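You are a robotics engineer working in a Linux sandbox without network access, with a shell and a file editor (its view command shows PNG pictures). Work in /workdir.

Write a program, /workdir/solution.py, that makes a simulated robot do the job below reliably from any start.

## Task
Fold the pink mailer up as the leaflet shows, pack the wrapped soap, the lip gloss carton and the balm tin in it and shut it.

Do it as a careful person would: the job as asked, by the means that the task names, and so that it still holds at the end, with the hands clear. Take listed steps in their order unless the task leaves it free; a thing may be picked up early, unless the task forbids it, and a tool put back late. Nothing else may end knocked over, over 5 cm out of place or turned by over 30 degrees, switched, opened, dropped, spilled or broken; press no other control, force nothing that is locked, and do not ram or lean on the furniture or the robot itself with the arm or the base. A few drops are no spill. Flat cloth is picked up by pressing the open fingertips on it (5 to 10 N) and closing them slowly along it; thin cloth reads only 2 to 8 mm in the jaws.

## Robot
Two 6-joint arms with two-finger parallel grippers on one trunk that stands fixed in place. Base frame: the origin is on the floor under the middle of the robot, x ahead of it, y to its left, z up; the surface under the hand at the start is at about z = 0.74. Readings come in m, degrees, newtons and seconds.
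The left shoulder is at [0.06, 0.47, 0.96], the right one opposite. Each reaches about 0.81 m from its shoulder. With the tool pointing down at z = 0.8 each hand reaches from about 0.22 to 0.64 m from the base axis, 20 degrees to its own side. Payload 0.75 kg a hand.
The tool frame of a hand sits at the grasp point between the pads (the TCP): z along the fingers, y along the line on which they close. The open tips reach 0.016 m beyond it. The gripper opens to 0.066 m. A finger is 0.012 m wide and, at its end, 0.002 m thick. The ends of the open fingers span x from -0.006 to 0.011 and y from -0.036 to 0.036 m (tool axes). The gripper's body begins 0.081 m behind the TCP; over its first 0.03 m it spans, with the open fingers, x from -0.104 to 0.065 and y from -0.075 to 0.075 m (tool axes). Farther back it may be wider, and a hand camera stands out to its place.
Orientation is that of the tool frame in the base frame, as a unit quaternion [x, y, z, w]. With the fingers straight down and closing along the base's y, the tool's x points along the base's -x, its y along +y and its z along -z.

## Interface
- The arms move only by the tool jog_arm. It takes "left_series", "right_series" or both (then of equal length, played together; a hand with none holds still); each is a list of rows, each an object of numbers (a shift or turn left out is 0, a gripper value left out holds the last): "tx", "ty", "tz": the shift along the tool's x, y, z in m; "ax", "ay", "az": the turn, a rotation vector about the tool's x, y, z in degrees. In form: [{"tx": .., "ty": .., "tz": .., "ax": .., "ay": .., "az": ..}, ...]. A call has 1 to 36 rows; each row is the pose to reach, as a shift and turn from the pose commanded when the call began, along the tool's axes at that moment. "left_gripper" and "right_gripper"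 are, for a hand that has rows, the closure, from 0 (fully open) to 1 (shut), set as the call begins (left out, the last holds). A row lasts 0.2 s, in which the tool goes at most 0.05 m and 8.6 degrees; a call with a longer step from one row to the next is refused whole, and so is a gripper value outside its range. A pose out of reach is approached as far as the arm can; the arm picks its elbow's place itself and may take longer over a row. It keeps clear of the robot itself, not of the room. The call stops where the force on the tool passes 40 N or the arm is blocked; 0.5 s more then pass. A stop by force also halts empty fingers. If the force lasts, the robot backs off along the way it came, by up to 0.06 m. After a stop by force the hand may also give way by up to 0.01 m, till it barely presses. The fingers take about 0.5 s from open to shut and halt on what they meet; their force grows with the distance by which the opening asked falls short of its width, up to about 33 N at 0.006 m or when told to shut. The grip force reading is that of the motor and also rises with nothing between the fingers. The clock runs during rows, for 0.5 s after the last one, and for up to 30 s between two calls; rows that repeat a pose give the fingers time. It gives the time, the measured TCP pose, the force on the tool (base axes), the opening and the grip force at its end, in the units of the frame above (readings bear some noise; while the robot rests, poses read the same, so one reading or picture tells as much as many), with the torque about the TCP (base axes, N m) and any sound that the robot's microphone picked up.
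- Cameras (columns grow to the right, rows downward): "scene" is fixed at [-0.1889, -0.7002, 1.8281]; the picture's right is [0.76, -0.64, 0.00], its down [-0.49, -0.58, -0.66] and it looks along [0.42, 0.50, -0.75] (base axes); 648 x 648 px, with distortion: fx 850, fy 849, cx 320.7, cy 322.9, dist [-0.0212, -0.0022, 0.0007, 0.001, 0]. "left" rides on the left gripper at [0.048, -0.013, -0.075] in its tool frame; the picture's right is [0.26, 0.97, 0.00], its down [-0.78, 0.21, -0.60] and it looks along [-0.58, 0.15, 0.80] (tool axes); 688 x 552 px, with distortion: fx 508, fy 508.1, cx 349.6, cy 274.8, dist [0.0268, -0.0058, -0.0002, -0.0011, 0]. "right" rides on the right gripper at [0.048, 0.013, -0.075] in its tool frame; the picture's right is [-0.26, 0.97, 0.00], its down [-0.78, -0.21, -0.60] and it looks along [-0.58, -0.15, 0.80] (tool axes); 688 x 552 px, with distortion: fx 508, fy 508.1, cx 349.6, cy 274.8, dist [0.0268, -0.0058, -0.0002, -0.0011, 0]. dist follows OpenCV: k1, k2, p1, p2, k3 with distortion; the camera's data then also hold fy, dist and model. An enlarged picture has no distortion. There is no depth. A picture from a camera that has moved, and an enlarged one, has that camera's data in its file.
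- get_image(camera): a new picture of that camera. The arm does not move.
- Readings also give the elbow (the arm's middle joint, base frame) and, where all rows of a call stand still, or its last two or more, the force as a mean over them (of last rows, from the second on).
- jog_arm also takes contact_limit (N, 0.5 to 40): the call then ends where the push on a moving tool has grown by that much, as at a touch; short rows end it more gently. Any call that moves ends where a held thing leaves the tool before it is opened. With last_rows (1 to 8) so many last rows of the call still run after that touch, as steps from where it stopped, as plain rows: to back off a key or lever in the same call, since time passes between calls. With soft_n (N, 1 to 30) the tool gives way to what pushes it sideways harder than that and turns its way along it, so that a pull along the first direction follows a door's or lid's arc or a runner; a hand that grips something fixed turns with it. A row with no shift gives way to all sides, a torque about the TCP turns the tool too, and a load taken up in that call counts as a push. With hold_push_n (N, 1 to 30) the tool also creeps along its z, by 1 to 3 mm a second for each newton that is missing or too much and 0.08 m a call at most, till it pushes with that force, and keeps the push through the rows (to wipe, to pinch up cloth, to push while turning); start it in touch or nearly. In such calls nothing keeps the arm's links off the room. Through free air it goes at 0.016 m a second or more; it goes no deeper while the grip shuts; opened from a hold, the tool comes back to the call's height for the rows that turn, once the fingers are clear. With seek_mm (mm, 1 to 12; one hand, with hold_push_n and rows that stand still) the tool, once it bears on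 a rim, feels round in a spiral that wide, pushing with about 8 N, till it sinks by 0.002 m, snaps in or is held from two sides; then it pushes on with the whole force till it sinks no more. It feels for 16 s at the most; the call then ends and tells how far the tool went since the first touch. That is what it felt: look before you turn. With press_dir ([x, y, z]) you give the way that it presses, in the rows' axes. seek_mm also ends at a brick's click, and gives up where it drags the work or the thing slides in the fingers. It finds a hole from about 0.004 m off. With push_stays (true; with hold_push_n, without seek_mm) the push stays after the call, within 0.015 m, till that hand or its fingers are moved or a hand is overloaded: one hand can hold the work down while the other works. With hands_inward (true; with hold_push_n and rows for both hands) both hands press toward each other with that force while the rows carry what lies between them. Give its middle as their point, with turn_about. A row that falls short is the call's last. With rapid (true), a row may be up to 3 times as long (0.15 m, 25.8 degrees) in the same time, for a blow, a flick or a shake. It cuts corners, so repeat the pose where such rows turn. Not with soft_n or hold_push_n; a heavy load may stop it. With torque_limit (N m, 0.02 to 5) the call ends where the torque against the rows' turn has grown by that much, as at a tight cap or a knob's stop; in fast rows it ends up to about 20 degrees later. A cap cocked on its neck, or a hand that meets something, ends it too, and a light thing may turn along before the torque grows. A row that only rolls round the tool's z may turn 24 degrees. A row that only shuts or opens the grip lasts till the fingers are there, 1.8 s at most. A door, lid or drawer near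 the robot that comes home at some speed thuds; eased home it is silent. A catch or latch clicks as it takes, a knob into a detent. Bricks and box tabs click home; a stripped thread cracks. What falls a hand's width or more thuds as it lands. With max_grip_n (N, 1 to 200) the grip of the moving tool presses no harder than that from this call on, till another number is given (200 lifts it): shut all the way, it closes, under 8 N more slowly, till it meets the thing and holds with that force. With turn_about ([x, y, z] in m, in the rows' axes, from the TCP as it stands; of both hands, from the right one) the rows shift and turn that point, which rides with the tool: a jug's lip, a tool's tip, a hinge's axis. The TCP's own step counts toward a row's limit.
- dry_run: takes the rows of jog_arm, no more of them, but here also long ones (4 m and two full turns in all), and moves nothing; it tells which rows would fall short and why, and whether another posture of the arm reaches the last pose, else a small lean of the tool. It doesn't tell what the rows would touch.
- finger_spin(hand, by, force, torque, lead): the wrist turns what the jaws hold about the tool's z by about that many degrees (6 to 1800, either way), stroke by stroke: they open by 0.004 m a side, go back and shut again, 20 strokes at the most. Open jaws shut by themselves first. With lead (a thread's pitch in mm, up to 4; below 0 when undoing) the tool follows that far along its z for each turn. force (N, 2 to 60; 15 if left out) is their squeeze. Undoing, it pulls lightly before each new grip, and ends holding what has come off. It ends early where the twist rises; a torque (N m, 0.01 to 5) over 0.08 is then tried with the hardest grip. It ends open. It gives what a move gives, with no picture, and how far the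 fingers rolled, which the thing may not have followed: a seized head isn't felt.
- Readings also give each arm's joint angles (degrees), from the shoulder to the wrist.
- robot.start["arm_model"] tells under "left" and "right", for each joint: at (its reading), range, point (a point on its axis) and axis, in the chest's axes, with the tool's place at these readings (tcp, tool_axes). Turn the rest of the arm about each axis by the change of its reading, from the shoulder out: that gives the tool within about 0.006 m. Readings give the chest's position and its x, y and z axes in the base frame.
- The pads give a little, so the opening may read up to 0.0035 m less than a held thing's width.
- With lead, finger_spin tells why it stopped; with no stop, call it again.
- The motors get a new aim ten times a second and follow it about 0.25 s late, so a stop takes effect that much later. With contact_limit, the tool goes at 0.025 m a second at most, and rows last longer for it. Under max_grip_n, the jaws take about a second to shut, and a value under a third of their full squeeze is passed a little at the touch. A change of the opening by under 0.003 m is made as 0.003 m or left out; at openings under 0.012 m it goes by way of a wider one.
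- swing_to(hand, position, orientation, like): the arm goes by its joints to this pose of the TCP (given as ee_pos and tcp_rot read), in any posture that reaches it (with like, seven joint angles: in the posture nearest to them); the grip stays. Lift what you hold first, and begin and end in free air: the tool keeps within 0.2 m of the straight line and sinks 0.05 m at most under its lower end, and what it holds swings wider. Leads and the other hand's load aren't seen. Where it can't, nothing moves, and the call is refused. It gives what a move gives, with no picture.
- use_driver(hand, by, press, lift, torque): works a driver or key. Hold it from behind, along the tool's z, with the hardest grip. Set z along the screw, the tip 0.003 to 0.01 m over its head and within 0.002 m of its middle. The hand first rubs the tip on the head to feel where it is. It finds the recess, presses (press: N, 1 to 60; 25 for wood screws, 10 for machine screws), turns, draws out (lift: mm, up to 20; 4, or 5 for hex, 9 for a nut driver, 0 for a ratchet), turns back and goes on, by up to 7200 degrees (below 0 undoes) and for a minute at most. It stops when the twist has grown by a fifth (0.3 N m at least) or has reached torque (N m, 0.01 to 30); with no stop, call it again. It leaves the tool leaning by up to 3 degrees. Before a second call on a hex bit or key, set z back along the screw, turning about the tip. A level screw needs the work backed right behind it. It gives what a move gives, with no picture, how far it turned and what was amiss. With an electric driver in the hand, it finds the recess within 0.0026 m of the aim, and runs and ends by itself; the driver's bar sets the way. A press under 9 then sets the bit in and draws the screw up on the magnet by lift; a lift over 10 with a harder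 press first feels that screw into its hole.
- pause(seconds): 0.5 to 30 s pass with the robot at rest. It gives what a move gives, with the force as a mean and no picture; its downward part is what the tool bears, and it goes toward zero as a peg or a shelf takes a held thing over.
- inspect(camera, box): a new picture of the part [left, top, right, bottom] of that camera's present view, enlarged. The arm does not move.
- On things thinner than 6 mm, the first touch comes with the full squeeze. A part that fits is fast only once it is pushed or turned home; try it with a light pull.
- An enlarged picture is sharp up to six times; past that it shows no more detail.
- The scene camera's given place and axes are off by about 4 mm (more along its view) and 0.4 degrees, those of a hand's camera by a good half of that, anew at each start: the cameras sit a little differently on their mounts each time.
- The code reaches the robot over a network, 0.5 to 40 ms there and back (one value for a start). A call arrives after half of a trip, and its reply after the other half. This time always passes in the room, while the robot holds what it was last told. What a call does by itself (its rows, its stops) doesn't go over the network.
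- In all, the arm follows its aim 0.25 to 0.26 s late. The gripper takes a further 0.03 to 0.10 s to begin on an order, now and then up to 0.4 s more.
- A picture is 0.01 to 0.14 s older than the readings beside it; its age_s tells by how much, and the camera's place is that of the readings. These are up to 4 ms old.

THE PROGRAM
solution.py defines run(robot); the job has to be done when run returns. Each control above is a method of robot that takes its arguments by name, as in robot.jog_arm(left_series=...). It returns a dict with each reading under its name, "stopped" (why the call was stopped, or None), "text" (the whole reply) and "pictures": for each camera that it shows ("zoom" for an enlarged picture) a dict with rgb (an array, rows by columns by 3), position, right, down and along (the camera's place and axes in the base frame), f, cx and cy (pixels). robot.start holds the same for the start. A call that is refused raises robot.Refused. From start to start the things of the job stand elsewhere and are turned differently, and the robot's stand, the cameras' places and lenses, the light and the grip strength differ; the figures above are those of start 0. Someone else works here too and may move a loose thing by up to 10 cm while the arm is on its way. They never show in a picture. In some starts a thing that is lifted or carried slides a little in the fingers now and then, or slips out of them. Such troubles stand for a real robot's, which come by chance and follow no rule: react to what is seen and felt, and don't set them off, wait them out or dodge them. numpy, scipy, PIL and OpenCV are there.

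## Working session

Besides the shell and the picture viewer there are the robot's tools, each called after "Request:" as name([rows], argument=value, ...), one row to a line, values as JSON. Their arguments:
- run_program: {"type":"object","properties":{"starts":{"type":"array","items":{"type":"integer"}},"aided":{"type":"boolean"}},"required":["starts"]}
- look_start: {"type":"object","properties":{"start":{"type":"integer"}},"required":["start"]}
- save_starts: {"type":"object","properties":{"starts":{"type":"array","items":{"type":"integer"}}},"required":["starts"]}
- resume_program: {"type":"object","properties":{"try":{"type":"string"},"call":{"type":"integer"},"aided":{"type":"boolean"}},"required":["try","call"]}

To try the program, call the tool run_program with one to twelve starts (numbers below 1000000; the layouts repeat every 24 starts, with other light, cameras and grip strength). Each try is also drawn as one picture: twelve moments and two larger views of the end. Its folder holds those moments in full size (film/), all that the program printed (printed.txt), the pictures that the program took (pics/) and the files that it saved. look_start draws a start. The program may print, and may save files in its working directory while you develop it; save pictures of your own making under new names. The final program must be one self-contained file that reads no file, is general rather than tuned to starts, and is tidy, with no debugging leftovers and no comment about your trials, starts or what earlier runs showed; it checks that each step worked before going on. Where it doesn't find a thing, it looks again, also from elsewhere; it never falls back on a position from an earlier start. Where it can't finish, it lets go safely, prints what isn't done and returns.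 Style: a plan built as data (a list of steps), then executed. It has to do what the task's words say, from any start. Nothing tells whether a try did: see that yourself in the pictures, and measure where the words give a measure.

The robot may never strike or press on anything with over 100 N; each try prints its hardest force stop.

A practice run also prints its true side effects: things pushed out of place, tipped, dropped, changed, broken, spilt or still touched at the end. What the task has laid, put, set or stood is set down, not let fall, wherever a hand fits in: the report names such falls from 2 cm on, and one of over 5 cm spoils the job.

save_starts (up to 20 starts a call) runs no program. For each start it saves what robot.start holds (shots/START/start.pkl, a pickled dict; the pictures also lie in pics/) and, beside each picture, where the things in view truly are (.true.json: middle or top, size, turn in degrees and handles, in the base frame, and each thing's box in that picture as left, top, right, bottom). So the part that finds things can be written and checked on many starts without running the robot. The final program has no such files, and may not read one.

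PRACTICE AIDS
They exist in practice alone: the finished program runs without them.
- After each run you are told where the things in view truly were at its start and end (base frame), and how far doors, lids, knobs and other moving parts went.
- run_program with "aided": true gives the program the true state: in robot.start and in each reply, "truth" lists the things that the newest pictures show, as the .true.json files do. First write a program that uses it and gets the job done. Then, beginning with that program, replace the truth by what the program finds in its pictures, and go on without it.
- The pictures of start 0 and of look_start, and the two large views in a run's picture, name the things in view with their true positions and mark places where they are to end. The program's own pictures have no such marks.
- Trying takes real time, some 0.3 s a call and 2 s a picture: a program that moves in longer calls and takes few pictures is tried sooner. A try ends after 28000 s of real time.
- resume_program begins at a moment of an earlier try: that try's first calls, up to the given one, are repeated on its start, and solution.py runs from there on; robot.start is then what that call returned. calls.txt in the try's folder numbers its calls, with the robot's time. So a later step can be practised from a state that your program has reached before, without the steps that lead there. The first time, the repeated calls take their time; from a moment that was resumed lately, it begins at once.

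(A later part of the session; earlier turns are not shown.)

```bash
cd /workdir; cat src/60_steps.py
```

```text
# ---------------------------------------------------------------- the steps

SETTING_TIME = 9                           # seconds that a crease is held to make it stay
EAR_FOLDED = 62

# Where the mailer lies for each part of the work, so that both hands reach it:
# x (on a near and on a far table), y and yaw.
WALL_STATION = (0.385, 0.385, 0.185, -45)
TURNING_PLACE = (0.37, 0.25)
EAR_STATION = {"left": (0.395, 0.41, 0.22, -95), "right": (0.375, 0.40, 0.22, 88)}
ROLL_STATION = (0.355, 0.39, 0.11, -88)
PACKING_STATION = (0.35, 0.38, 0.10, -27)

WING, EAR = "left lid wing", "left back ear"
HANDLES = {WING: (-136, 192), EAR: (-145, 86)}    # where these flaps are taken at their edges


def spanning(flap, roll, angle, height, opening):
    """The tool pose with one fingertip on the card and the other outside a flap's edge, tilted by an angle."""
    R, (u, v) = facing(180, angle, roll), HANDLES[flap]
    return pose(R, np.array([u + 62, v, height]) * MM - R @ tip(int(np.sign(R[0, 1])), opening * MM))


def scooping(flap, inside, height):
    """The tool pose with the lower finger so far inside a flap's edge."""
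    R, (u, v) = facing(0, 52, -90), HANDLES[flap]
    return fingertip((u + inside, v, height), R, -int(np.sign(R[2, 1])), 30)


def holding(flap, wall=0, angle=38, lean=0):
    return pinching(flap, {"back wall": wall, flap: angle}, HANDLES[flap][1], 30, -90, lean)


def lift_ease(job, flap, roll, box=None):
    return job.ease("left", [spanning(flap, roll, *way, 66) for way in ((-2, 70), (-2, 0), (35, 0), (35, 60))], box)


def take_ease(job, flap, box=None):
    return job.ease("left", [scooping(flap, -16, 45), scooping(flap, -16, 3), holding(flap)], box)


def lift_flap(job, flap):
    """Pinch a flap between its edge and the card, and bend it up far enough to get a finger under it."""
    def span(*way):
        return spanning(flap, roll, *way)
    roll = max((-90, 90), key=lambda roll: lift_ease(job, flap, roll) - roll / 30)
    job.go("left", span(-2, 40, 66), opening=66)
    job.look_closely("left")
    job.line("left", span(-2, 8, 66), free=True)
    job.rig.settle("left")
    job.look_closely("left")
    job.line("left", span(-2, 1, 66), speed=0.012)
    job.rig.press({"left": 18})
    height = 1 + (job.at("left")[2, 3] - span(-2, 1, 66)[2, 3]) / MM
    job.line("left", span(-2, height, 61), opening=0, max_grip_n=9, wait=2, speed=0.012)
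    job.note("pinch")
    job.line("left", *[span(angle, height, 61) for angle in (10, 20, 28, 35)], speed=0.03)
    job.note("bent")
    job.wait(2)
    job.line("left", span(35, height + 2, 66), forces=np.zeros(3), opening=66, max_grip_n=200, wait=1)
    job.line("left", span(35, 45, 66))
    job.angles[flap] = 17


def take_flap(job, flap):
    """Slide a finger under a lifted flap and grip it."""
    job.go("left", scooping(flap, -16, 40), opening=30)
    job.line("left", scooping(flap, -14, 3), free=True)
    job.line("left", scooping(flap, 22, 4))
    job.line("left", holding(flap), opening=0, wait=3)
    job.note("gripped")
    job.check_grip("left", flap)


def leave_flap(job, flap):
    job.jaws("left", 30)
    job.line("left", scooping(flap, 15, 8), scooping(flap, -16, 10), scooping(flap, -16, 40), speed=0.1)
    job.angles[flap] = 19


def on_free_table(job, T):
    """A pose of the flat blank, shifted away from the leaflet and the board as far as needed."""
    corners = np.insert(OUTLINE, 2, 0, 1)
    far = max(apply(job.box, corners)[:, 0].max(), job.bounds[0] + 0.02)
    return shift(min(0, far - apply(T, corners)[:, 0].max()), max(0, -0.015 - apply(T, corners)[:, 1].min())) @ T


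def slide_blank(job, flap, goal):
    start = on_free_table(job, job.box)
    way = [on_free_table(job, blend(start, goal, s)) for s in np.linspace(0, 1, 9)[:-1]]
    job.carry({"left": holding(flap)}, [up(3) @ T for T in way] + [goal], speed=0.06)
    job.check_grip("left", flap)
    job.note("there")


def wing_ease(job, box=None):
    return min(max(lift_ease(job, WING, roll, box) for roll in (-90, 90)), take_ease(job, WING, box))


def wing_in_reach(job):
    lifted = [flap for flap in HANDLES if job.angles[flap] > 9]
    ease = take_ease(job, WING) if WING in lifted else wing_ease(job)
    return job.angles["back wall"] > 12 or ease > (4 if lifted else 11)


def fetch_blank(job):
    """Slide the blank by an ear to where the hand can get at the lid's wing."""
    places = [on_free_table(job, job.place((x - 0.025, x, y, yaw)))
              for x in (0.37, 0.39) for y in (0.15, 0.19, 0.23) for yaw in (-72, -66, -60, -54)]
    goal = max(places, key=lambda box: min(wing_ease(job, box), take_ease(job, EAR, box) + 4))
    job.note(f"goal {goal[:2,3]*1000} {yaw_of(goal):.0f} {wing_ease(job, goal):.0f} {take_ease(job, EAR, goal):.0f}")
    take_flap(job, EAR)
    slide_blank(job, EAR, goal)
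    leave_flap(job, EAR)


def rock_blank(job):
    """Start the back wall's crease by the wing, then lay the lid down so that the floor tips up."""
    def grip(wall):
        return holding(WING, wall, *between(wall, [(0, 38, 0), (15, 34, -25), (35, 25, -55), (60, 15, -72), (120, 10, -72)]))
    first = job.angles["back wall"]
    if first < 12:
        take_flap(job, WING)
        slide_blank(job, WING, job.place(WALL_STATION))
    else:
        start = holding(WING, first, job.angles[WING], -28)
        job.go("left", back(start, 45), opening=50)
        job.line("left", start)
        job.take("left", WING)
    job.hold_down("right", (65, -25), facing(job.bearing("right", 65, -25), 42), 22)
    walls = np.linspace(first, 105, 17)[1:]
    job.line("left", *map(grip, walls), forces=[3 * panel_poses({"back wall": wall})["lid"][:3, 2] for wall in walls], speed=0.08)
    job.note(105)
    job.wait(4)
    job.line("left", grip(90), grip(75), grip(62), holding(WING, 55, 18, -55), holding(WING, 48, 20, -40),
             holding(WING, 44, 22, -28), forces=np.zeros(3), speed=0.1)
    job.angles["back wall"] = 44
    job.let_up("right")
    job.park("right")
    job.check_grip("left", WING)
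    job.line("left", *[holding(WING, wall, 42 - wall / 2.2, -28) for wall in (34, 24, 14, 5)], speed=0.08)
    job.note("laid")
    job.rock = 44
    leave_flap(job, WING)


def raise_front_wall(job):
    def grip(angle, rock=0.0, height=30):
        return rocked(rock) @ pinching("front wall", {"front wall": angle}, 25, height, 90, 5)
    first, rock = job.angles["front wall"], job.rock
    job.go("left", grip(first, rock, 90), opening=66)
    job.line("left", grip(first, rock))
    job.take("left", "front wall")
    job.line("left", *[grip(first + (60 - first) * s, rock * (1 - s)) for s in np.linspace(0, 1, 7)[1:]],
             *[grip(angle) for angle in np.linspace(60, 140, 9)[1:]], forces=-3 * EZ, speed=0.07)
    job.angles["front wall"], job.rock = 75, 0.0
    job.wait(SETTING_TIME)
    job.line("left", *[grip(angle) for angle in (128, 116, 104, 92, 84)], forces=np.zeros(3), speed=0.07)
    job.jaws("left", 40)
    job.line("left", grip(84, height=85), speed=0.1)


def raise_back_wall(job):
    def contact(angle, gap=0.0):
        heading, tilt, u, v = between(angle, [(45, -46, 85, -48, 202), (90, -58, 65, 15, 175), (118, -58, 40, 25, 160),
                                              (132, -58, 22, 25, 125), (140, -58, 12, 25, 108), (145, -58, 10, 25, 108)])
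        return pushing("lid", {"back wall": angle, "lid": 3 * (v > 122)}, (u, v), facing(heading, tilt, -90), gap=gap)
    first = job.angles["back wall"]
    job.hold_down("right", (160, -25), facing(job.bearing("right", 160, -25) + 13, 37), 24)
    job.go("left", back(contact(first, 18)[0], 75), opening=0)
    job.line("left", contact(first, 16)[0], speed=0.08)
    job.push_through("left", [contact(angle) for angle in np.linspace(first, 145, 16)], 5)
    job.push_through("left", [contact(145)], 8)
    job.note(140)
    job.wait(SETTING_TIME)
    job.push_through("left", [contact(angle) for angle in np.linspace(145, 70, 8)], 1)
    job.angles["back wall"] = 83
    job.let_up("right")


def turn_mailer(job, station):
    start, station, arm = job.box, job.place(station), job.rig.arms["left"]
    place = TURNING_PLACE if job.angles["left outer wall"] < 45 else (start[:2, 3] + station[:2, 3]) / 2
    options = []
    for roll in (90, -90):
        grip = pinching("front wall", job.angles, 0, 25, roll)
        for change in (yaw_of(station) - yaw_of(start)) % 360 - np.array([0, 360]):
            way = [flat(*place, yaw_of(start) + change * s, start[2, 3] + 0.008) for s in np.linspace(0, 1, 13)]
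            way = [up(8) @ start, *way, up(8) @ station, station]
            options.append((min(25, *[arm.margin(T @ grip) for T in way]) - abs(change) / 60, grip, way))
    _, grip, way = max(options, key=lambda option: option[0])
    job.go("left", back(grip, 60), opening=40)
    job.line("left", grip)
    job.take("left", "front wall")
    job.carry({"left": grip}, way, speed=0.08)
    job.jaws("left", 40)
    job.line("left", back(grip, 50), speed=0.12)


def inward(side, swing=0.0):
    """The heading across the mailer from one of its sides, swung toward the lid."""
    return 90 + SENSE[side] * (90 - swing)


def fold_ears(job, side):
    sense = SENSE[side]

    def contact(wall, angle, gap=0.0):
        ear = f"{side} {wall} ear"
        swing, = between(angle, [(0, -8), (90, 10), (140, 15)] if wall == "back" else [(0, 10), (140, 0)])
        tilt, height = between(angle, [(25, 55, 30), (70, 46, 20)])
        spot = (sense * 136, (59.5 + height) * (1 if wall == "back" else -1))
        return pushing(ear, {**job.angles, ear: angle}, spot, facing(inward(side, swing), tilt, -90 * sense), gap=gap)
    job.hold_down("right", (-sense * 145, -8), facing(inward(OTHER[side], 0), 32), 18)
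    for wall in ("back", "front"):
        first = job.angles[f"{side} {wall} ear"]
        if first > EAR_FOLDED:
            continue
        start = contact(wall, 0, 14)[0]
        job.go("left", shift(sense * 0.025) @ start, opening=0)
        job.line("left", start, speed=0.08)
        job.push_through("left", [contact(wall, angle) for angle in np.linspace(0, 143, 11)], 3.5)
        job.note(143)
        job.wait(SETTING_TIME)
        job.push_through("left", [contact(wall, angle) for angle in np.linspace(130, 65, 5)], 0)
        job.angles.update({f"{side} {wall} ear": 85, f"{wall} wall": min(job.angles[f"{wall} wall"], 74)})
        job.line("left", up(15) @ shift(sense * 0.03) @ job.at("left"), speed=0.12)
    job.let_up("right")


def upright(job, wall, wing):
    """The left hand's grip on the wing of the standing lid."""
    return pinching(WING, {**job.angles, "back wall": wall, WING: wing}, 190, 28, -90, -25)


def take_wing(job):
    first = upright(job, job.angles["back wall"], job.angles[WING])
    job.go("left", back(first, 45), opening=60)
    job.line("left", first)
    job.take("left", WING)


def straighten_lid(job):
    """Stand the back wall upright and flatten the wing, so that the side walls pass."""
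    job.hold_down("right", (145, -8), facing(180, 32), 20)
    take_wing(job)
    job.line("left", *[upright(job, *way) for way in ((90, 5), (99, -10), (99, -27))], speed=0.06)
    job.note("pushed")
    job.wait(3)
    job.line("left", upright(job, 96, -12), upright(job, 88, -3), speed=0.05)
    job.release("left", 40)
    job.angles.update({"back wall": 83, WING: -4})
    job.let_up("right")


def side_angles(side, outer, roll=0.0):
    return {f"{side} outer wall": outer, f"{side} wall top": 0.55 * roll, f"{side} inner wall": 0.45 * roll}


def side_axes(side, tilt, lean):
    return turn(EX, lean) @ facing(inward(side), tilt, 90 * SENSE[side])


def side_contact(side, outer, roll=0.0, opening=0.0, gap=0.0):
    """The inner fingertip on a side's flap, with its outer wall raised and its inner wall rolled by these angles."""
    R = side_axes(side, *between(outer + roll, [(15, 46, 0), (45, 55, 0), (90, 36, 0), (135, 22, 10), (180, 12, 22)]))
    return pushing(f"{side} inner wall", side_angles(side, outer, roll), (SENSE[side] * 207, -8), R,
                   int(np.sign(-SENSE[side] * R[0, 1])), opening, gap)


def steadying(side, angle):
    """The other hand's grip on the front wall while a side is folded."""
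    return pinching("front wall", {"front wall": angle}, -SENSE[side] * 35, 30, -90 * SENSE[side], -22 * SENSE[side])


def get_under_side(job, side):
    """Tip the mailer by its front wall, and put the fingers under the side's flap."""
    sense, holder, held = SENSE[side], OTHER[side], job.at(OTHER[side])
    edge = 95 if holder in job.locked else 227
    rise = np.degrees(np.arcsin(62 / (227 + edge)))

    def tipped(share):
        return shift(-sense * edge * MM) @ pose(turn(EY, -sense * rise * share)) @ shift(sense * edge * MM) @ held
    under, lifting = side_contact(side, 14)[0], side_contact(side, 16)[0]
    job.go(side, up(15) @ shift(sense * 0.055) @ under, opening=0)
    job.line(holder, tipped(0.5), tipped(1))
    job.line(side, under)
    job.move({holder: [tipped(0.3), held, steadying(side, 91)], side: [under, lifting, lifting]},
             forces={holder: [0 * EZ, -8 * EZ, -18 * EZ]})


def astride_side(side, opening, height, tilt=0):
    sense = SENSE[side]
    return fingertip((sense * (94.5 - opening / 2), -5, height), turn(EY, sense * tilt) @ side_axes(side, 0, 22))


def press_tabs(job, side):
    """Astride the rolled wall, squeeze and rock it until its tabs click; tell whether they did."""
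    clicks = job.rig.clicks
    for opening, height in ((46, 42), (36, 38), (26, 35), (17, 35)):
        job.line(side, astride_side(side, opening, height), opening=opening, forces=-2 * EZ, wait=1)
    job.line(side, astride_side(side, 9, 35, 4), opening=0, max_grip_n=14, forces=np.zeros(3), wait=5)
    job.note('comb')
    job.check_grip(side, "side wall", 5, 35)
    for tilt in (-9, 4) * 4:
        if job.rig.clicks == clicks:
            job.jaws(side, 0, max_grip_n=200 if tilt < 0 else 8)
            job.line(side, astride_side(side, 9, 33, tilt), forces=-11 * EZ, speed=0.01, wait=4)
            job.note(tilt)
    job.line(side, astride_side(side, 9, 33), forces=np.zeros(3), opening=26, max_grip_n=200, wait=2)
    return job.rig.clicks > clicks


def hold_back_wall(job):
    """Change the left hand over to the lid and hold it upright: the ear of a leaning wall keeps the roll from seating."""
    job.release("left", 30)
    job.angles["back wall"] = 78
    take_wing(job)
    job.line("left", upright(job, 85, 0), upright(job, 94, 0), forces=-9 * EZ)
    job.note("upright")


def roll_side(job, side):
    """Raise a side's outer wall and roll its inner wall over the ears."""
    holder, first = OTHER[side], steadying(side, job.angles["front wall"])
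    outer, roll = job.angles[f"{side} outer wall"], job.angles[f"{side} wall top"] + job.angles[f"{side} inner wall"]
    job.go(holder, back(first, 55), opening=40)
    job.line(holder, first)
    job.take(holder, "front wall")
    if outer < 20:
        get_under_side(job, side)
    else:
        job.line(holder, steadying(side, 91), forces=-18 * EZ)
        job.go(side, side_contact(side, outer, roll, gap=25)[0], opening=0)
    job.push_through(side, [side_contact(side, angle, roll) for angle in np.linspace(max(outer, 20), 90, 8)], 2.5)
    job.angles.update(side_angles(side, 55, roll))
    job.note(90)
    if not job.lies_at(ROLL_STATION):
        job.line(holder, job.at(holder), forces=-10 * EZ)
        job.carry({hand: job.at(hand) for hand in HANDS}, [blend(job.box, job.place(ROLL_STATION), s) for s in (0.25, 0.5, 0.75, 1)])
        job.line(holder, job.at(holder), forces=-18 * EZ)
    for opening in (22, 44, 66):
        job.line(side, side_contact(side, 90, max(roll, opening / 4), opening)[0], opening=opening)
    job.push_through(side, [side_contact(side, 90, max(roll, angle), 66) for angle in (30, 45, 60, 75, 90, 100)], 6)
    job.note(100)
    job.line(side, side_contact(side, 90, 115, 56)[0], opening=56)
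    job.angles.update(side_angles(side, 80, 110))
    for attempt in range(4):
        if attempt == 1 and not job.locked:
            hold_back_wall(job)
        if press_tabs(job, side):
            job.lock(side)
            break
    job.line(side, back(astride_side(side, 9, 33), 55), speed=0.1)
    job.release(holder, 30)


def fold_wing(job, side):
    """Push a wing round with one finger, then pinch it to the lid with the other one behind."""
    sense, holder, wing = SENSE[side], OTHER[side], f"{side} lid wing"
    grip = pinching("front wall", {"front wall": 90}, -sense * 12, 28, -90 * sense, -20 * sense)

    def contact(angle, opening=66, gap=0.0):
        swing, give = between(angle, [(0, -20, 8), (15, -17, 12), (35, -13, 18), (60, -6, 14), (90, 0, 4), (115, 0, 0)])
        angles = {**job.angles, wing: angle, "lid": job.angles["lid"] + give * (not gap)}
        return pushing(wing, angles, (sense * 120, 168), facing(inward(side, swing), 62), sense, opening, gap)
    first = job.angles[wing]
    opening = 66 * (first > 20)
    job.go(holder, up(55) @ grip, opening=40)
    job.line(holder, grip)
    job.take(holder, "front wall")
    job.line(holder, grip, forces=-12 * EZ)
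    job.go(side, back(contact(first, opening, 14)[0], 35), opening=opening)
    job.line(side, contact(first, opening, 14)[0], speed=0.08)
    job.line(side, contact(first + 10)[0], opening=66)
    job.note("opened")
    job.push_through(side, [contact(angle) for angle in np.linspace(first + 15, 118, 8)], 5)
    job.note(118)
    job.line(side, contact(135, 40)[0], opening=40)
    job.line(side, contact(160, 16)[0], opening=16, max_grip_n=14, wait=3)
    job.note(160)
    job.wait(SETTING_TIME)
    job.line(side, contact(135, 40)[0], opening=40, max_grip_n=200)
    job.line(side, contact(118)[0], opening=66)
    job.push_through(side, [contact(angle) for angle in (105, 90, 75)], 0)
    job.angles[wing] = 95
    job.line(side, back(job.at(side), 45), speed=0.12)
    job.line(holder, grip, forces=np.zeros(3))
    job.jaws(holder, 30)
    job.line(holder, up(55) @ grip, speed=0.12)


Item = namedtuple("Item", "width squeeze lowered left_at")    # mm across the jaws, N, and two places along u
ITEMS = {"soap": Item(48, 12, -22, -24), "carton": Item(22, 6, 30, -5), "tin": Item(48, 12, 42, 40)}
PACKING_TILT, GRIP_HEIGHT = 29, 9


def item_views(job):
    """Pictures of the board and the table round it, from the scene camera and then from the right hand's."""
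    corners = np.array([(x, y, BOARD_TOP) for x in (0.22, 0.68) for y in (-0.5, 0.03)])
    yield enlarged(job.rig, job.camera, corners, 0.02), job.camera
    for x, y in ((0.42, -0.22), (0.33, -0.12), (0.52, -0.15), (0.45, -0.38)):
        yield job.hover("right", np.array([x, y, BOARD_TOP]), 0.33)


def find_item(job, item):
    """An item's place and yaw outside the mailer."""
    best = (0,)
    for view in item_views(job):
        best = max(best, spot(*view, item, np.array([0.45, -0.24, BOARD_TOP + ITEM_HEIGHT]), (0.26, 0.3), range(0, 180, 6)))
        job.note(f"found {item} {np.array(best) * (100, 1000, 1000, 1)}")
        if best[0] > 0.74:
            break
    if best[0] < 0.6:
        raise Trouble(f"the {item} was not found")
    return best[1:]


def look_inside(job):
    """Note which items lie in the mailer."""
    view, middle = job.hover("right", job.box[:3, 3], 0.32), apply(job.box, (0, 0, CARD + ITEM_HEIGHT))
    for item in ITEMS:
        sure, x, y, _ = spot(*view, item, middle, (0.08, 0.08), range(0, 180, 6))
        if sure > 0.5 and (abs(apply(inv(job.box), (x, y, 0))[:2]) < (0.075, 0.05)).all():
            job.packed.add(item)
    job.dev_packed(view)  # dev


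def reach_item(job, item):
    """Put the right hand's fingers round an item, steering by its camera; give the hand's pose there."""
    arm = job.rig.arms["right"]
    x, y, yaw = find_item(job, item)

    def grasp(heading, tilt):
        return flat(x, y, heading, TABLE) @ fingertip((4, 0, GRIP_HEIGHT), facing(0, tilt))

    def merit(heading, tilt):
        T = grasp(heading, tilt)
        margin = min(16, *map(arm.margin, (T, back(T, 75) @ shift(0.02), up(85) @ T)))
        return margin + tilt / 3 - abs(wrap(heading - yaw, 180)) / 15 - abs(arm.solve(T)[5]) / 40 if margin > 0 else -99
    headings = yaw + (np.arange(0, 360, 15) if item == "tin" else np.array([0, 180]))
    heading, tilt = max(((h, t) for h in headings for t in PACKING_TILT - np.array([0, 7, 14, 21])), key=lambda way: merit(*way))
    job.travel("right", back(grasp(heading, tilt), 75) @ shift(0.02), opening=66)
    for look in range(5):
        before, top = grasp(heading, tilt), np.array([x, y, BOARD_TOP + ITEM_HEIGHT])
        sure, x, y, heading = spot(*job.hand_picture("right"), item, top, (0.045, 0.045), heading + np.r_[0, -30:31:2])
        job.note(f"close {item} {sure:.2f} {x*1000:.0f} {y*1000:.0f} {heading:.0f}")
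        if sure < 0.33:
            raise Trouble(f"the {item} is no longer where it was")
        if look and apart(before, grasp(heading, tilt))[0] < 0.008:
            break
        job.reach_through("right", back(grasp(heading, tilt), 35), free=True)
    job.reach_through("right", back(grasp(heading, tilt), 35), jaws={"right": (ITEMS[item].width + 15) * MM}, wait=2)
    job.reach_through("right", grasp(heading, tilt))
    job.check_place("right", 8)
    return grasp(heading, tilt)


def inside(u, height, v=5):
    """The right hand's pose with an item at a height over the mailer's floor."""
    return fingertip((u, v, GRIP_HEIGHT + 1 + height), turn(EY, -u / 3.6) @ facing(90, PACKING_TILT))


def holds(job, item):
    return -7 < job.rig.arms["right"].opening / MM - ITEMS[item].width < 5


def carry_in(job, item, grasp):
    """Carry an item into the mailer and slide it up against those before it; tell where it then is."""
    def check_hold():
        if not holds(job, item):
            raise Trouble(f"the right hand has no hold of the {item}")
    _, _, lowered, left_at = ITEMS[item]
    check_hold()
    job.lifted.add(item)
    job.reach_through("right", up(30) @ grasp)
    check_hold()
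    if not job.rig.glide({"right": [up(85) @ grasp, job.box @ inside(0, 90, -30)]}):
        raise Trouble("the right hand was stopped on its way")
    job.dev_held(item, grasp, "over")  # dev
    check_hold()
    job.confirm()
    job.line("right", inside(lowered, 80), inside(lowered, 3), speed=0.04)
    check_hold()
    job.check_place("right", 25)
    if job.miss("right")[2] > 9:
        job.rig.press({"right": 0})
        return lowered
    job.line("right", inside(left_at, 0), speed=0.04)
    return left_at


def put_back(job, grasp):
    """Set a held item down where it was taken."""
    high = job.rig.arms["right"].tool()
    high[2, 3] = max(high[2, 3], grasp[2, 3] + 0.085)
    job.rig.recover(["right"])
    job.rig.line({"right": high})
    job.rig.glide({"right": up(85) @ grasp})
    job.rig.line({"right": up(1) @ grasp})


def pack(job, item):
    if item in job.lifted:
        look_inside(job)
        if item in job.packed:
            return
    grasp = reach_item(job, item)
    job.grip("right", ITEMS[item].squeeze)
    try:
        u = carry_in(job, item, grasp)
    except Trouble:
        if holds(job, item):
            put_back(job, grasp)
        raise
    job.note("lowered")
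    job.jaws("right", ITEMS[item].width + 7, max_grip_n=200)
    job.line("right", inside(u, 30), inside(u / 2, 80), speed=0.08)
    look_inside(job)


def reopen_lid(job):
    """Pin the front wall under the right fingers' flank, and lift a lid that has sprung half open back upright."""
    def under(lid, gap):
        T = panel_poses({**job.angles, "lid": lid})["tuck flap"]
        return fingertip(apply(T, np.array([-55, 268, 3 + gap]) * MM) / MM, facing(25, 48), toward=-T[:3, 2])
    first, brace = job.angles["lid"], fingertip((50, -40, 61), facing(110, 75, 90))
    job.go("right", up(12) @ back(brace, 60), opening=0)
    job.line("right", up(12) @ brace, brace)
    job.rig.press({"right": 14})
    job.note("braced")
    job.go("left", back(under(first, 31), 55), opening=0)
    job.line("left", under(first, 31))
    job.note("under")
    job.line("left", *map(under, np.linspace(first, -35, 9), np.linspace(20, 4, 9)))
    job.note("back")
    job.wait(SETTING_TIME)
    job.line("left", under(-15, 15), under(0, 35), shift(-0.05) @ under(0, 35), speed=0.08)
    job.let_up("right", 15)
    job.line("right", back(job.at("right"), 50), speed=0.12)
    job.angles["lid"] = 5


def holding_tuck(job, lid, tuck):
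    return pinching("tuck flap", {**job.angles, "lid": lid, "tuck flap": tuck}, -25, 28, -90, 30)


def crease_tuck(job):
    first = job.angles["tuck flap"]
    job.go("left", back(holding_tuck(job, job.angles["lid"], first), 45), opening=46)
    job.line("left", holding_tuck(job, job.angles["lid"], first))
    job.take("left", "tuck flap")
    job.line("left", holding_tuck(job, -2, first), forces=-7 * EZ)
    job.line("left", *[holding_tuck(job, *way) for way in np.linspace((-2, first), (-20, 120), 10)[1:]], speed=0.07)
    job.note("creased")
    job.wait(SETTING_TIME)
    job.line("left", *[holding_tuck(job, *way) for way in ((-14, 104), (-8, 88), (-2, 72))], forces=np.zeros(3), speed=0.07)
    job.jaws("left", 30)
    job.line("left", back(job.at("left"), 45), speed=0.1)
    job.angles.update({"lid": -2, "tuck flap": 68})


def astride_tuck(job, lid, tuck, on_tuck=32, on_lid=32):
    """The tool pose and the opening with fingertips on the tuck flap and the lid, so far from their crease."""
    poses = panel_poses({**job.angles, "lid": lid, "tuck flap": tuck})
    front, rear = (apply(poses[name], (0, v * MM, 0)) for name, v in (("tuck flap", 237 + on_tuck), ("lid", 237 - on_lid)))
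    R = facing(90, np.degrees(np.arctan2(*(rear - front)[:0:-1])), 90)
    return pose(R, (front + rear) / 2 - R @ tip(0)), np.linalg.norm(rear - front) / MM


def lid_in_reach(job):
    poses = [holding_tuck(job, -20, 120), astride_tuck(job, -2, 68)[0], astride_tuck(job, 60, 118)[0]]
    return job.lies_at(PACKING_STATION) or job.ease("left", poses) > 5


def lid_contact(job, lid, tilt):
    R = facing(90, tilt, 90)
    return pushing("lid", {**job.angles, "lid": lid}, (0, 186), R, int(np.sign(R[1, 1])), 66)


def tuck_lid_in(job):
    """Bend the tuck flap in, lead it behind the front wall, and push the lid down.

    The rear finger bears low on the lid, where its push offsets the front finger's, so that the mailer stays put."""
    def follow(*ways):
        for way in ways:
            T, opening = astride_tuck(job, *way)
            job.line("left", T, opening=opening - 3, forces=-4 * EZ, speed=0.03)
            job.note(f"{way[0]:.0f},{way[1]}")
    first = job.angles["lid"]
    T, opening = astride_tuck(job, first, job.angles["tuck flap"], 36, 36)
    job.go("left", back(T, 40), opening=opening)
    job.line("left", T)
    follow((first + 4, 88, 36, 36), (first + 10, 100, 38, 40), (first + 17, 111, 40, 48), (first + 24, 120, 41, 58))
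    job.wait(SETTING_TIME)
    follow(*[(lid, 120, 41, 58) for lid in np.linspace(first + 24, 60, 5)[1:]], (72, 118, 38, 56))
    job.note("in")
    job.line("left", lid_contact(job, 76, 10)[0], opening=66, speed=0.04)
    job.note("open")
    job.push_through("left", [lid_contact(job, *way) for way in ((83, -3), (91, -10))], 5, speed=0.04)
    job.note("down")
    job.wait(SETTING_TIME)
    job.let_up("left")
    job.angles.update({"lid": 90, "tuck flap": 90})


def press_lid(job):
    R = facing(90, 0)
    job.go("left", pushing("lid", job.angles, (0, 210), R, 0, 66, gap=35)[0], opening=66)
    job.push_through("left", [pushing("lid", {**job.angles, "lid": lid}, (0, 210), R, 0, 66) for lid in (job.angles["lid"], 90)], 5, speed=0.03)
    job.rig.press({"left": 12})
    job.wait(SETTING_TIME)
    job.let_up("left")
    job.angles["lid"] = 90
```

```bash
cd /workdir; cat src/00_head.txt src/55_job.py src/70_plan.py
```

```text
"""Folds the pink mailer, packs the soap, the lip gloss carton and the balm tin in it, and shuts it.

The arms and cameras are first calibrated on the flat blank. The steps of PLAN (at the end of this file)
are then performed one by one; after each, a model of the mailer is fitted to a picture to check it.
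"""
# ---------------------------------------------------------------- poses at the mailer
# From here on, places on the mailer are given in mm in its own frame.

TUCKED = 72    # only with its flaps inside the walls does the lid stay farther down than this


def between(x, table):
    """A row of a table, interpolated at x in its first column."""
    table = np.array(table, float)
    return [np.interp(x, table[:, 0], column) for column in table.T[1:]]


def tip_corners(finger, opening):
    return np.array([(x, side * (opening / 2 + y), TIP_Z) for x in (-0.0016, 0.008) for y in (0, 0.0025)
                     for side in ((finger,) if finger else (-1, 1))])


def fingertip(point, R, finger=0, opening=0.0, toward=-EZ):
    """The tool pose in which a fingertip, coming in the given direction, just touches a point."""
    corners = tip_corners(finger, opening * MM)
    middle = corners.mean(0)
    return pose(R, np.array(point) * MM - R @ middle - toward * ((corners - middle) @ R.T @ toward).max())


def pushing(panel, angles, spot, R, finger=0, opening=0.0, gap=0.0):
    """The tool pose with a fingertip on a panel's outer face, and the way that it pushes."""
    T = panel_poses(angles)[panel]
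    return fingertip(apply(T, np.array([*spot, -gap]) * MM) / MM, R, finger, opening, T[:3, 2]), T[:3, 2]


def pinching(panel, angles, along, height, roll, lean=0.0):
    """The tool pose with a panel between the jaws, their tips at a height above its crease."""
    _, point, out, _ = PANELS[panel]
    R = turn(EZ, lean) @ facing(np.degrees(np.arctan2(-out[1], -out[0])), 90, roll)
    tips = point + (out * height + abs(out[[1, 0, 2]]) * along) * MM
    return panel_poses(angles)[panel] @ pose(R, tips - R @ tip(0))


def up(mm):
    return shift(z=mm * MM)


def back(T, mm):
    """A tool pose drawn back along the fingers."""
    return T @ shift(z=-mm * MM)


class Job:
    """The rig, what is known of the mailer, and moves given in the mailer's frame."""

    def __init__(self, rig, blank, camera):
        self.rig, self.box, self.rock, self.camera = rig, blank, 0.0, camera
        self.bounds = free_bounds(blank)
        self.angles = {name: 0.0 for name in PANELS if name != "floor"}
        self.loose = {name for name in self.angles if not name.endswith(("outer wall", "wall top", "inner wall"))}
        self.locked, self.lifted, self.packed, self.touched = set(), set(), set(), False
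        self.watched, self.last_seen = (), self.state()

    def lock(self, side):
        """A side has clicked home, which fixes its walls and ears."""
        fixed = {f"{side} {name}": angle for name, angle in (
            ("outer wall", 90), ("wall top", 90), ("inner wall", 90), ("front ear", 90), ("back ear", 90))}
        if self.locked:
            fixed.update({"front wall": 89, "back wall": 90})
        self.angles.update({"front wall": 87, "back wall": 88}, **fixed)
        self.loose -= set(fixed)
        self.locked.add(side)

    # ---- looking

    def state(self):
        return dict(self.angles, x=self.box[0, 3], y=self.box[1, 3], yaw=yaw_of(self.box), rock=self.rock)

    def panels(self):
        return dict(zip(PANELS, placed_panels(self.state())))

    def scene_sight(self, margin=0.1):
        corners = np.vstack([apply(T, np.insert(PANELS[name][3], 2, 0, 1)) for name, T in self.panels().items()])
        balls = np.vstack([arm.whole_body(arm.joints, arm.opening) for arm in self.rig.arms.values()])
        return Sight(enlarged(self.rig, self.camera, corners, margin), self.camera, balls)

    def hand_picture(self, hand):
        """A picture by a hand's camera, and that camera's pose."""
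        arm = self.rig.arms[hand]
        return self.rig.picture(hand), arm.tool() @ arm.camera

    def hover(self, hand, target, away, least_tilt=-15):
        """Point a hand's camera at a place, tilting the hand as little as the arm allows."""
        arm = self.rig.arms[hand]
        heading = np.degrees(np.arctan2(*(target - arm.shoulder)[1::-1]))
        poses = [pose(R, target - away * R @ arm.camera[:3, 2] - R @ arm.camera[:3, 3])
                 for R in (facing(heading, tilt) for tilt in range(least_tilt, 50, 5))]
        self.travel(hand, max(poses, key=lambda T: min(arm.margin(T), 12)), 66)
        return self.hand_picture(hand)

    def hand_sight(self, hand, away, least_tilt=-15):
        sight = Sight(*self.hover(hand, self.box[:3, 3] + 0.05 * EZ, away, least_tilt))
        sight.ignore_fingers(self.rig.arms[hand].camera)
        self.park(hand)
        return sight

    def sights(self):
        """Views of the mailer, from the scene camera and then from either hand."""
        yield self.scene_sight()
        yield self.scene_sight(0.3)
        for hand in HANDS:
            yield self.hand_sight(hand, 0.5)

    def look(self):
        """Find how the mailer lies and how its creases stand; how far the lid is down shows best from the side."""
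        self.take_in(self.sights())
        if "lid" in self.watched:
            self.take_in(self.hand_sight("left", away, tilt) for away, tilt in ((0.32, 15), (0.36, 5)))
        if self.angles["lid"] > TUCKED:
            self.angles.update(dict.fromkeys(("tuck flap", "left lid wing", "right lid wing"), 92))

    def take_in(self, sights):
        """Fit the mailer's model to views until one is clear, doubting the watched creases most."""
        doubtful = [name for name in self.watched if name.split()[0] not in self.locked or name in self.loose]
        best = -1
        for sight in sights:
            seen = sight.interpret(self.state(), self.last_seen, self.loose, doubtful)
            if sight.agreement(seen) > best:
                best, state = sight.agreement(seen), seen
                self.seen, sight.share = (sight, state), best  # dev
            if best > 0.68:
                break
        if best < 0.5:
            raise Trouble("the mailer could not be made out")
        self.box = flat(state["x"], state["y"], state["yaw"], self.box[2, 3])
        self.angles = {name: state[name] for name in self.angles}
        self.rock = state["rock"] if state["rock"] > 8 else 0.0
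        self.last_seen = self.state()

    def confirm(self):
        """Make sure that the mailer has not been moved while a hand was on its way to it."""
        sight, state = self.scene_sight(), self.state()
        seen = sight.refine(sight.locate(state, 0.13, range(-32, 33, 4)), POSE_SLACK, (12, 8, 5, 3))
        moved = np.hypot(seen["x"] - state["x"], seen["y"] - state["y"]) + 0.002 * abs(seen["yaw"] - state["yaw"])
        if moved > 0.018 and sight.merit(seen) > 1.04 * sight.merit(state):
            self.box = flat(seen["x"], seen["y"], seen["yaw"], self.box[2, 3])
            raise Trouble("the mailer was moved")

    def look_closely(self, hand):
        """Refine the flat blank's place with a hand's camera."""
        picture, camera = self.hand_picture(hand)
        seen, match = fit_blank(picture, inv(camera) @ self.box, slack=(0.003, 0.01), spans=(35, 20, 10, 5, 3))
        if len(match[0]) > 25:
            middle = match[0].mean(0)
            self.box = self.box @ shift((apply(inv(self.box) @ camera @ seen, middle) - middle)[0])

    # ---- moving

    def place(self, station):
        return flat(np.interp(self.bounds[0], (0.585, 0.675), station[:2]), *station[2:], self.box[2, 3])

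    def lies_at(self, station):
        distance, angle = apart(self.box, self.place(station))
        return distance < 0.025 and angle < 8

    def ease(self, hand, poses, box=None):
        """How well a hand gets to poses: its least margin, in degrees to the joints' limits or in mm to the room."""
        arm, box = self.rig.arms[hand], self.box if box is None else box
        margin = min(arm.margin(box @ T) for T in poses)
        if margin < 0:
            return margin
        joints = np.array([arm.solve(box @ T) for T in poses])
        return min(margin, 162 - joints[:, 2].max(), room_gap(arm, np.array([*map(arm.body, joints)]), self.bounds).min() / MM + 12)

    def miss(self, hand):
        """How far a hand is from where it was sent, in mm along the base's axes."""
        arm = self.rig.arms[hand]
        return (arm.tool()[:3, 3] - arm.tool(arm.aim)[:3, 3]) / MM

    def check_place(self, hand, within):
        if np.linalg.norm(self.miss(hand)) > within:
            raise Trouble(f"something is in the {hand} hand's way")

    def take(self, hand, thing):
        """Shut a hand on the card."""
        self.check_place(hand, 12)
        self.jaws(hand, 0)
        self.check_grip(hand, thing)

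    def check_grip(self, hand, thing, least=0.8, most=7):
        if not least < self.rig.arms[hand].opening / MM < most:
            raise Trouble(f"the {hand} hand has no hold of the {thing}")

    def at(self, hand):
        arm = self.rig.arms[hand]
        return inv(self.box) @ arm.tool(arm.aim)

    def bearing(self, hand, u=0, v=0):
        """The heading from a hand's shoulder to a place."""
        way = apply(self.box, (u * MM, v * MM, 0)) - self.rig.arms[hand].shoulder
        return np.degrees(np.arctan2(way[1], way[0])) - yaw_of(self.box)

    def travel(self, hand, goal, opening=None):
        """Take a hand through free air to a pose in the base frame."""
        def gap(rows):
            balls = np.array([arm.body(q, width) for q in rows])
            return np.column_stack([room_gap(arm, balls, self.bounds), work_gap(balls, panels, other.body(other.aim, other.opening))])
        arm, other, panels = self.rig.arms[hand], self.rig.arms[OTHER[hand]], self.panels()
        width = arm.opening if opening is None else opening * MM
        self.rig.reach(hand, goal)
        if not self.rig.glide({hand: find_way(arm, goal, gap, self.box[:3, 3])}, jaws={} if opening is None else {hand: width}):
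            raise Trouble(f"the {hand} hand was stopped on its way")
        self.check_place(hand, 14)

    def go(self, hand, T, opening=None):
        self.travel(hand, self.box @ T, opening)
        if not self.touched:
            self.confirm()

    def reach_through(self, hand, *poses, **options):
        """Go straight through poses in the base frame."""
        if not self.rig.line({hand: poses}, **options):
            raise Trouble(f"the {hand} hand was stopped")

    def carry(self, grips, way, **options):
        """Take the mailer through poses, with hands that hold it as given."""
        self.move({hand: [inv(self.box) @ T @ grip for T in way] for hand, grip in grips.items()}, **options)
        self.box = way[-1]

    def move(self, ways, forces=None, **options):
        forces = {hand: np.broadcast_to(rows, (len(ways[hand]), 3)) @ self.box[:3, :3].T for hand, rows in (forces or {}).items()}
        self.touched = True
        if not self.rig.line({hand: [self.box @ T for T in way] for hand, way in ways.items()}, forces=forces, **options):
            raise Trouble(f"the {' and '.join(ways)} hand was stopped")

    def line(self, hand, *poses, forces=None, opening=None, **options):
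        jaws = {} if opening is None else {hand: opening * MM}
        self.move({hand: poses}, None if forces is None else {hand: forces}, jaws=jaws, **options)

    def jaws(self, hand, opening, **options):
        return self.rig.jaws({hand: opening * MM}, **options)

    def push_through(self, hand, contacts, force, speed=0.07):
        """Follow contacts (a pose and the way that it pushes), allowing for the card's force."""
        self.line(hand, *[T for T, _ in contacts], forces=[way * force for _, way in contacts], speed=speed)

    def hold_down(self, hand, spot, R, force):
        """Pin the mailer to the table with shut fingers."""
        self.go(hand, fingertip((*spot, 40), R), opening=0)
        self.line(hand, fingertip((*spot, 9), R), free=True)
        self.line(hand, fingertip((*spot, -1), R), speed=0.02)
        self.rig.press({hand: force})

    def let_up(self, hand, height=30):
        self.line(hand, up(4) @ self.at(hand), up(height) @ self.at(hand), forces=np.zeros(3), speed=0.12)

    def release(self, hand, opening):
        """Stop pressing, open the jaws and draw them back."""
        self.line(hand, self.at(hand), forces=np.zeros(3))
        self.jaws(hand, opening)
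        self.line(hand, back(self.at(hand), 55), speed=0.12)

    def grip(self, hand, force):
        """Shut the jaws until they stand still, and tell their opening."""
        arm, before = self.rig.arms[hand], np.inf
        while before - arm.opening > MM:
            before = arm.opening
            self.jaws(hand, 0, max_grip_n=force, wait=4)
        return arm.opening / MM

    def park(self, *hands):
        for hand in hands:
            arm = self.rig.arms[hand]
            if apart(arm.tool(arm.aim), arm.home)[0] > 0.01:
                self.travel(hand, arm.home)

    def let_go(self):
        """Release what the hands hold, and take them away."""
        for hand in sorted(HANDS, key=lambda hand: self.rig.arms[hand].shut and self.rig.arms[hand].opening > MM):
            arm = self.rig.arms[hand]
            if apart(arm.tool(), arm.home)[0] < 0.03:
                continue
            self.rig.recover([hand])
            if arm.shut and arm.opening > MM:
                self.jaws(hand, arm.opening / MM + 22, max_grip_n=200)
            ways = [up(rise) @ back(arm.tool(arm.aim), draw) for draw, rise in ((50, 10), (30, 20), (10, 40), (0, 0))]
            self.rig.line({hand: max(ways, key=lambda T: min(arm.margin(T), 3))})
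        for hand in HANDS:
            try:
                self.park(hand)
            except Trouble:
                self.rig.recover([hand])
                self.park(hand)

    def wait(self, seconds):
        self.rig.note(self.rig.robot.pause(seconds=seconds))


# ---------------------------------------------------------------- the plan
# A step is an action with its arguments, a check of its outcome, the creases that it changes,
# and the steps whose outcome has to be there before it.

Step = namedtuple("Step", "action arguments check watched needs", defaults=((), ()))
ATTEMPTS = 7
LID = ("lid", "tuck flap")


def bent(least, *names):
    """A check that creases stand at more than an angle, and the creases to watch for it."""
    return lambda job: min(job.angles[name] for name in names) > least, names


def turning(*stations):
    """Take the mailer to the first of some stations, unless it lies at any of them."""
    return Step(turn_mailer, stations[:1], lambda job: any(map(job.lies_at, stations)))


def lifting(flap):
    return Step(lift_flap, (flap,), lambda job: job.angles[flap] + job.angles["back wall"] > 9, (flap,))


def ears(side):
    return Step(fold_ears, (side,), *bent(EAR_FOLDED, f"{side} front ear", f"{side} back ear"), [turning(EAR_STATION[side])])


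def rolling(side, *stations):
    return Step(roll_side, (side,), lambda job: side in job.locked, tuple(side_angles(side, 0)), [turning(*stations)])


def winging(side):
    wing = f"{side} lid wing"
    return Step(fold_wing, (side,), *bent(84, wing), [turning(ROLL_STATION)])


def packing(item):
    return Step(pack, (item,), lambda job: item in job.packed, (), [turning(PACKING_STATION)])


FETCHING = Step(fetch_blank, (), wing_in_reach, (), [lifting(EAR)])
ROCKING = Step(rock_blank, (), lambda job: job.rock + job.angles["front wall"] > 28, ("rock", "back wall"), [FETCHING, lifting(WING)])
REOPENING = Step(reopen_lid, (), lambda job: job.angles["lid"] < 25, LID)
FACING = Step(turn_mailer, (PACKING_STATION,), lid_in_reach)
CREASING = Step(crease_tuck, (), *bent(58, "tuck flap"), [FACING])
TUCKING = Step(tuck_lid_in, (), lambda job: job.angles["lid"] > TUCKED, LID,
               [REOPENING, winging("left"), winging("right"), CREASING, FACING])

PLAN = [
    ("raise the front wall",
     Step(raise_front_wall, (), lambda job: job.angles["front wall"] > 60 and not job.rock, ("front wall",), [ROCKING])),
    ("raise the back wall", Step(raise_back_wall, (), *bent(68, "back wall"), [turning(WALL_STATION)])),
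    ("fold the right ears in", ears("right")),
    ("fold the left ears in", ears("left")),
    ("straighten the lid",
     Step(straighten_lid, (), lambda job: job.angles["back wall"] > 76 and job.angles[WING] < 10, (WING,),
          [turning(EAR_STATION["left"])])),
    ("roll the right side", rolling("right", EAR_STATION["left"], ROLL_STATION)),
    ("roll the left side", rolling("left", ROLL_STATION)),
    ("fold the lid's left wing", winging("left")),
    ("fold the lid's right wing", winging("right")),
    ("pack the soap", packing("soap")),
    ("pack the lip gloss carton", packing("carton")),
    ("pack the balm tin", packing("tin")),
    ("shut the lid", Step(press_lid, (), lambda job: job.angles["lid"] > 84, LID, [TUCKING])),
]


def perform(job, step):
    """See to what a step needs, do it, look, and check its outcome."""
    for need in step.needs:
        if not need.check(job):
            perform(job, need)
    job.touched, job.watched = False, step.watched
    step.action(job, *step.arguments)
    job.park(*HANDS)
    job.look()
    job.note(f"{step.action.__name__} done")
    if not step.check(job):
        raise Trouble(f"{step.action.__name__.replace('_', ' ')} did not come out right")


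def achieve(job, step):
    """Perform a step; after trouble, let go, look and take up from what is seen."""
    for attempt in range(ATTEMPTS):
        try:
            if attempt:
                job.let_go()
                job.look()
            if not attempt or not step.check(job):
                perform(job, step)
            return
        except (Trouble, job.rig.robot.Refused) as trouble:
            print(f"Trouble: {trouble}.")
            job.note(f"TROUBLE {trouble}")
    raise Trouble("a step failed again and again")


def run(robot):
    job, left_to_do = None, list(PLAN)
    try:
        rig = Rig(robot)
        job = Job(rig, *survey(rig))
        while left_to_do:
            achieve(job, left_to_do[0][1])
            left_to_do.pop(0)
        print("The mailer is folded, packed and shut.")
    except (Trouble, robot.Refused) as trouble:
        print(f"Stopped, as {trouble}. Not done: {', '.join(name for name, _ in left_to_do)}.")
        if job:
            with suppress(Trouble, robot.Refused):
                job.let_go()
```

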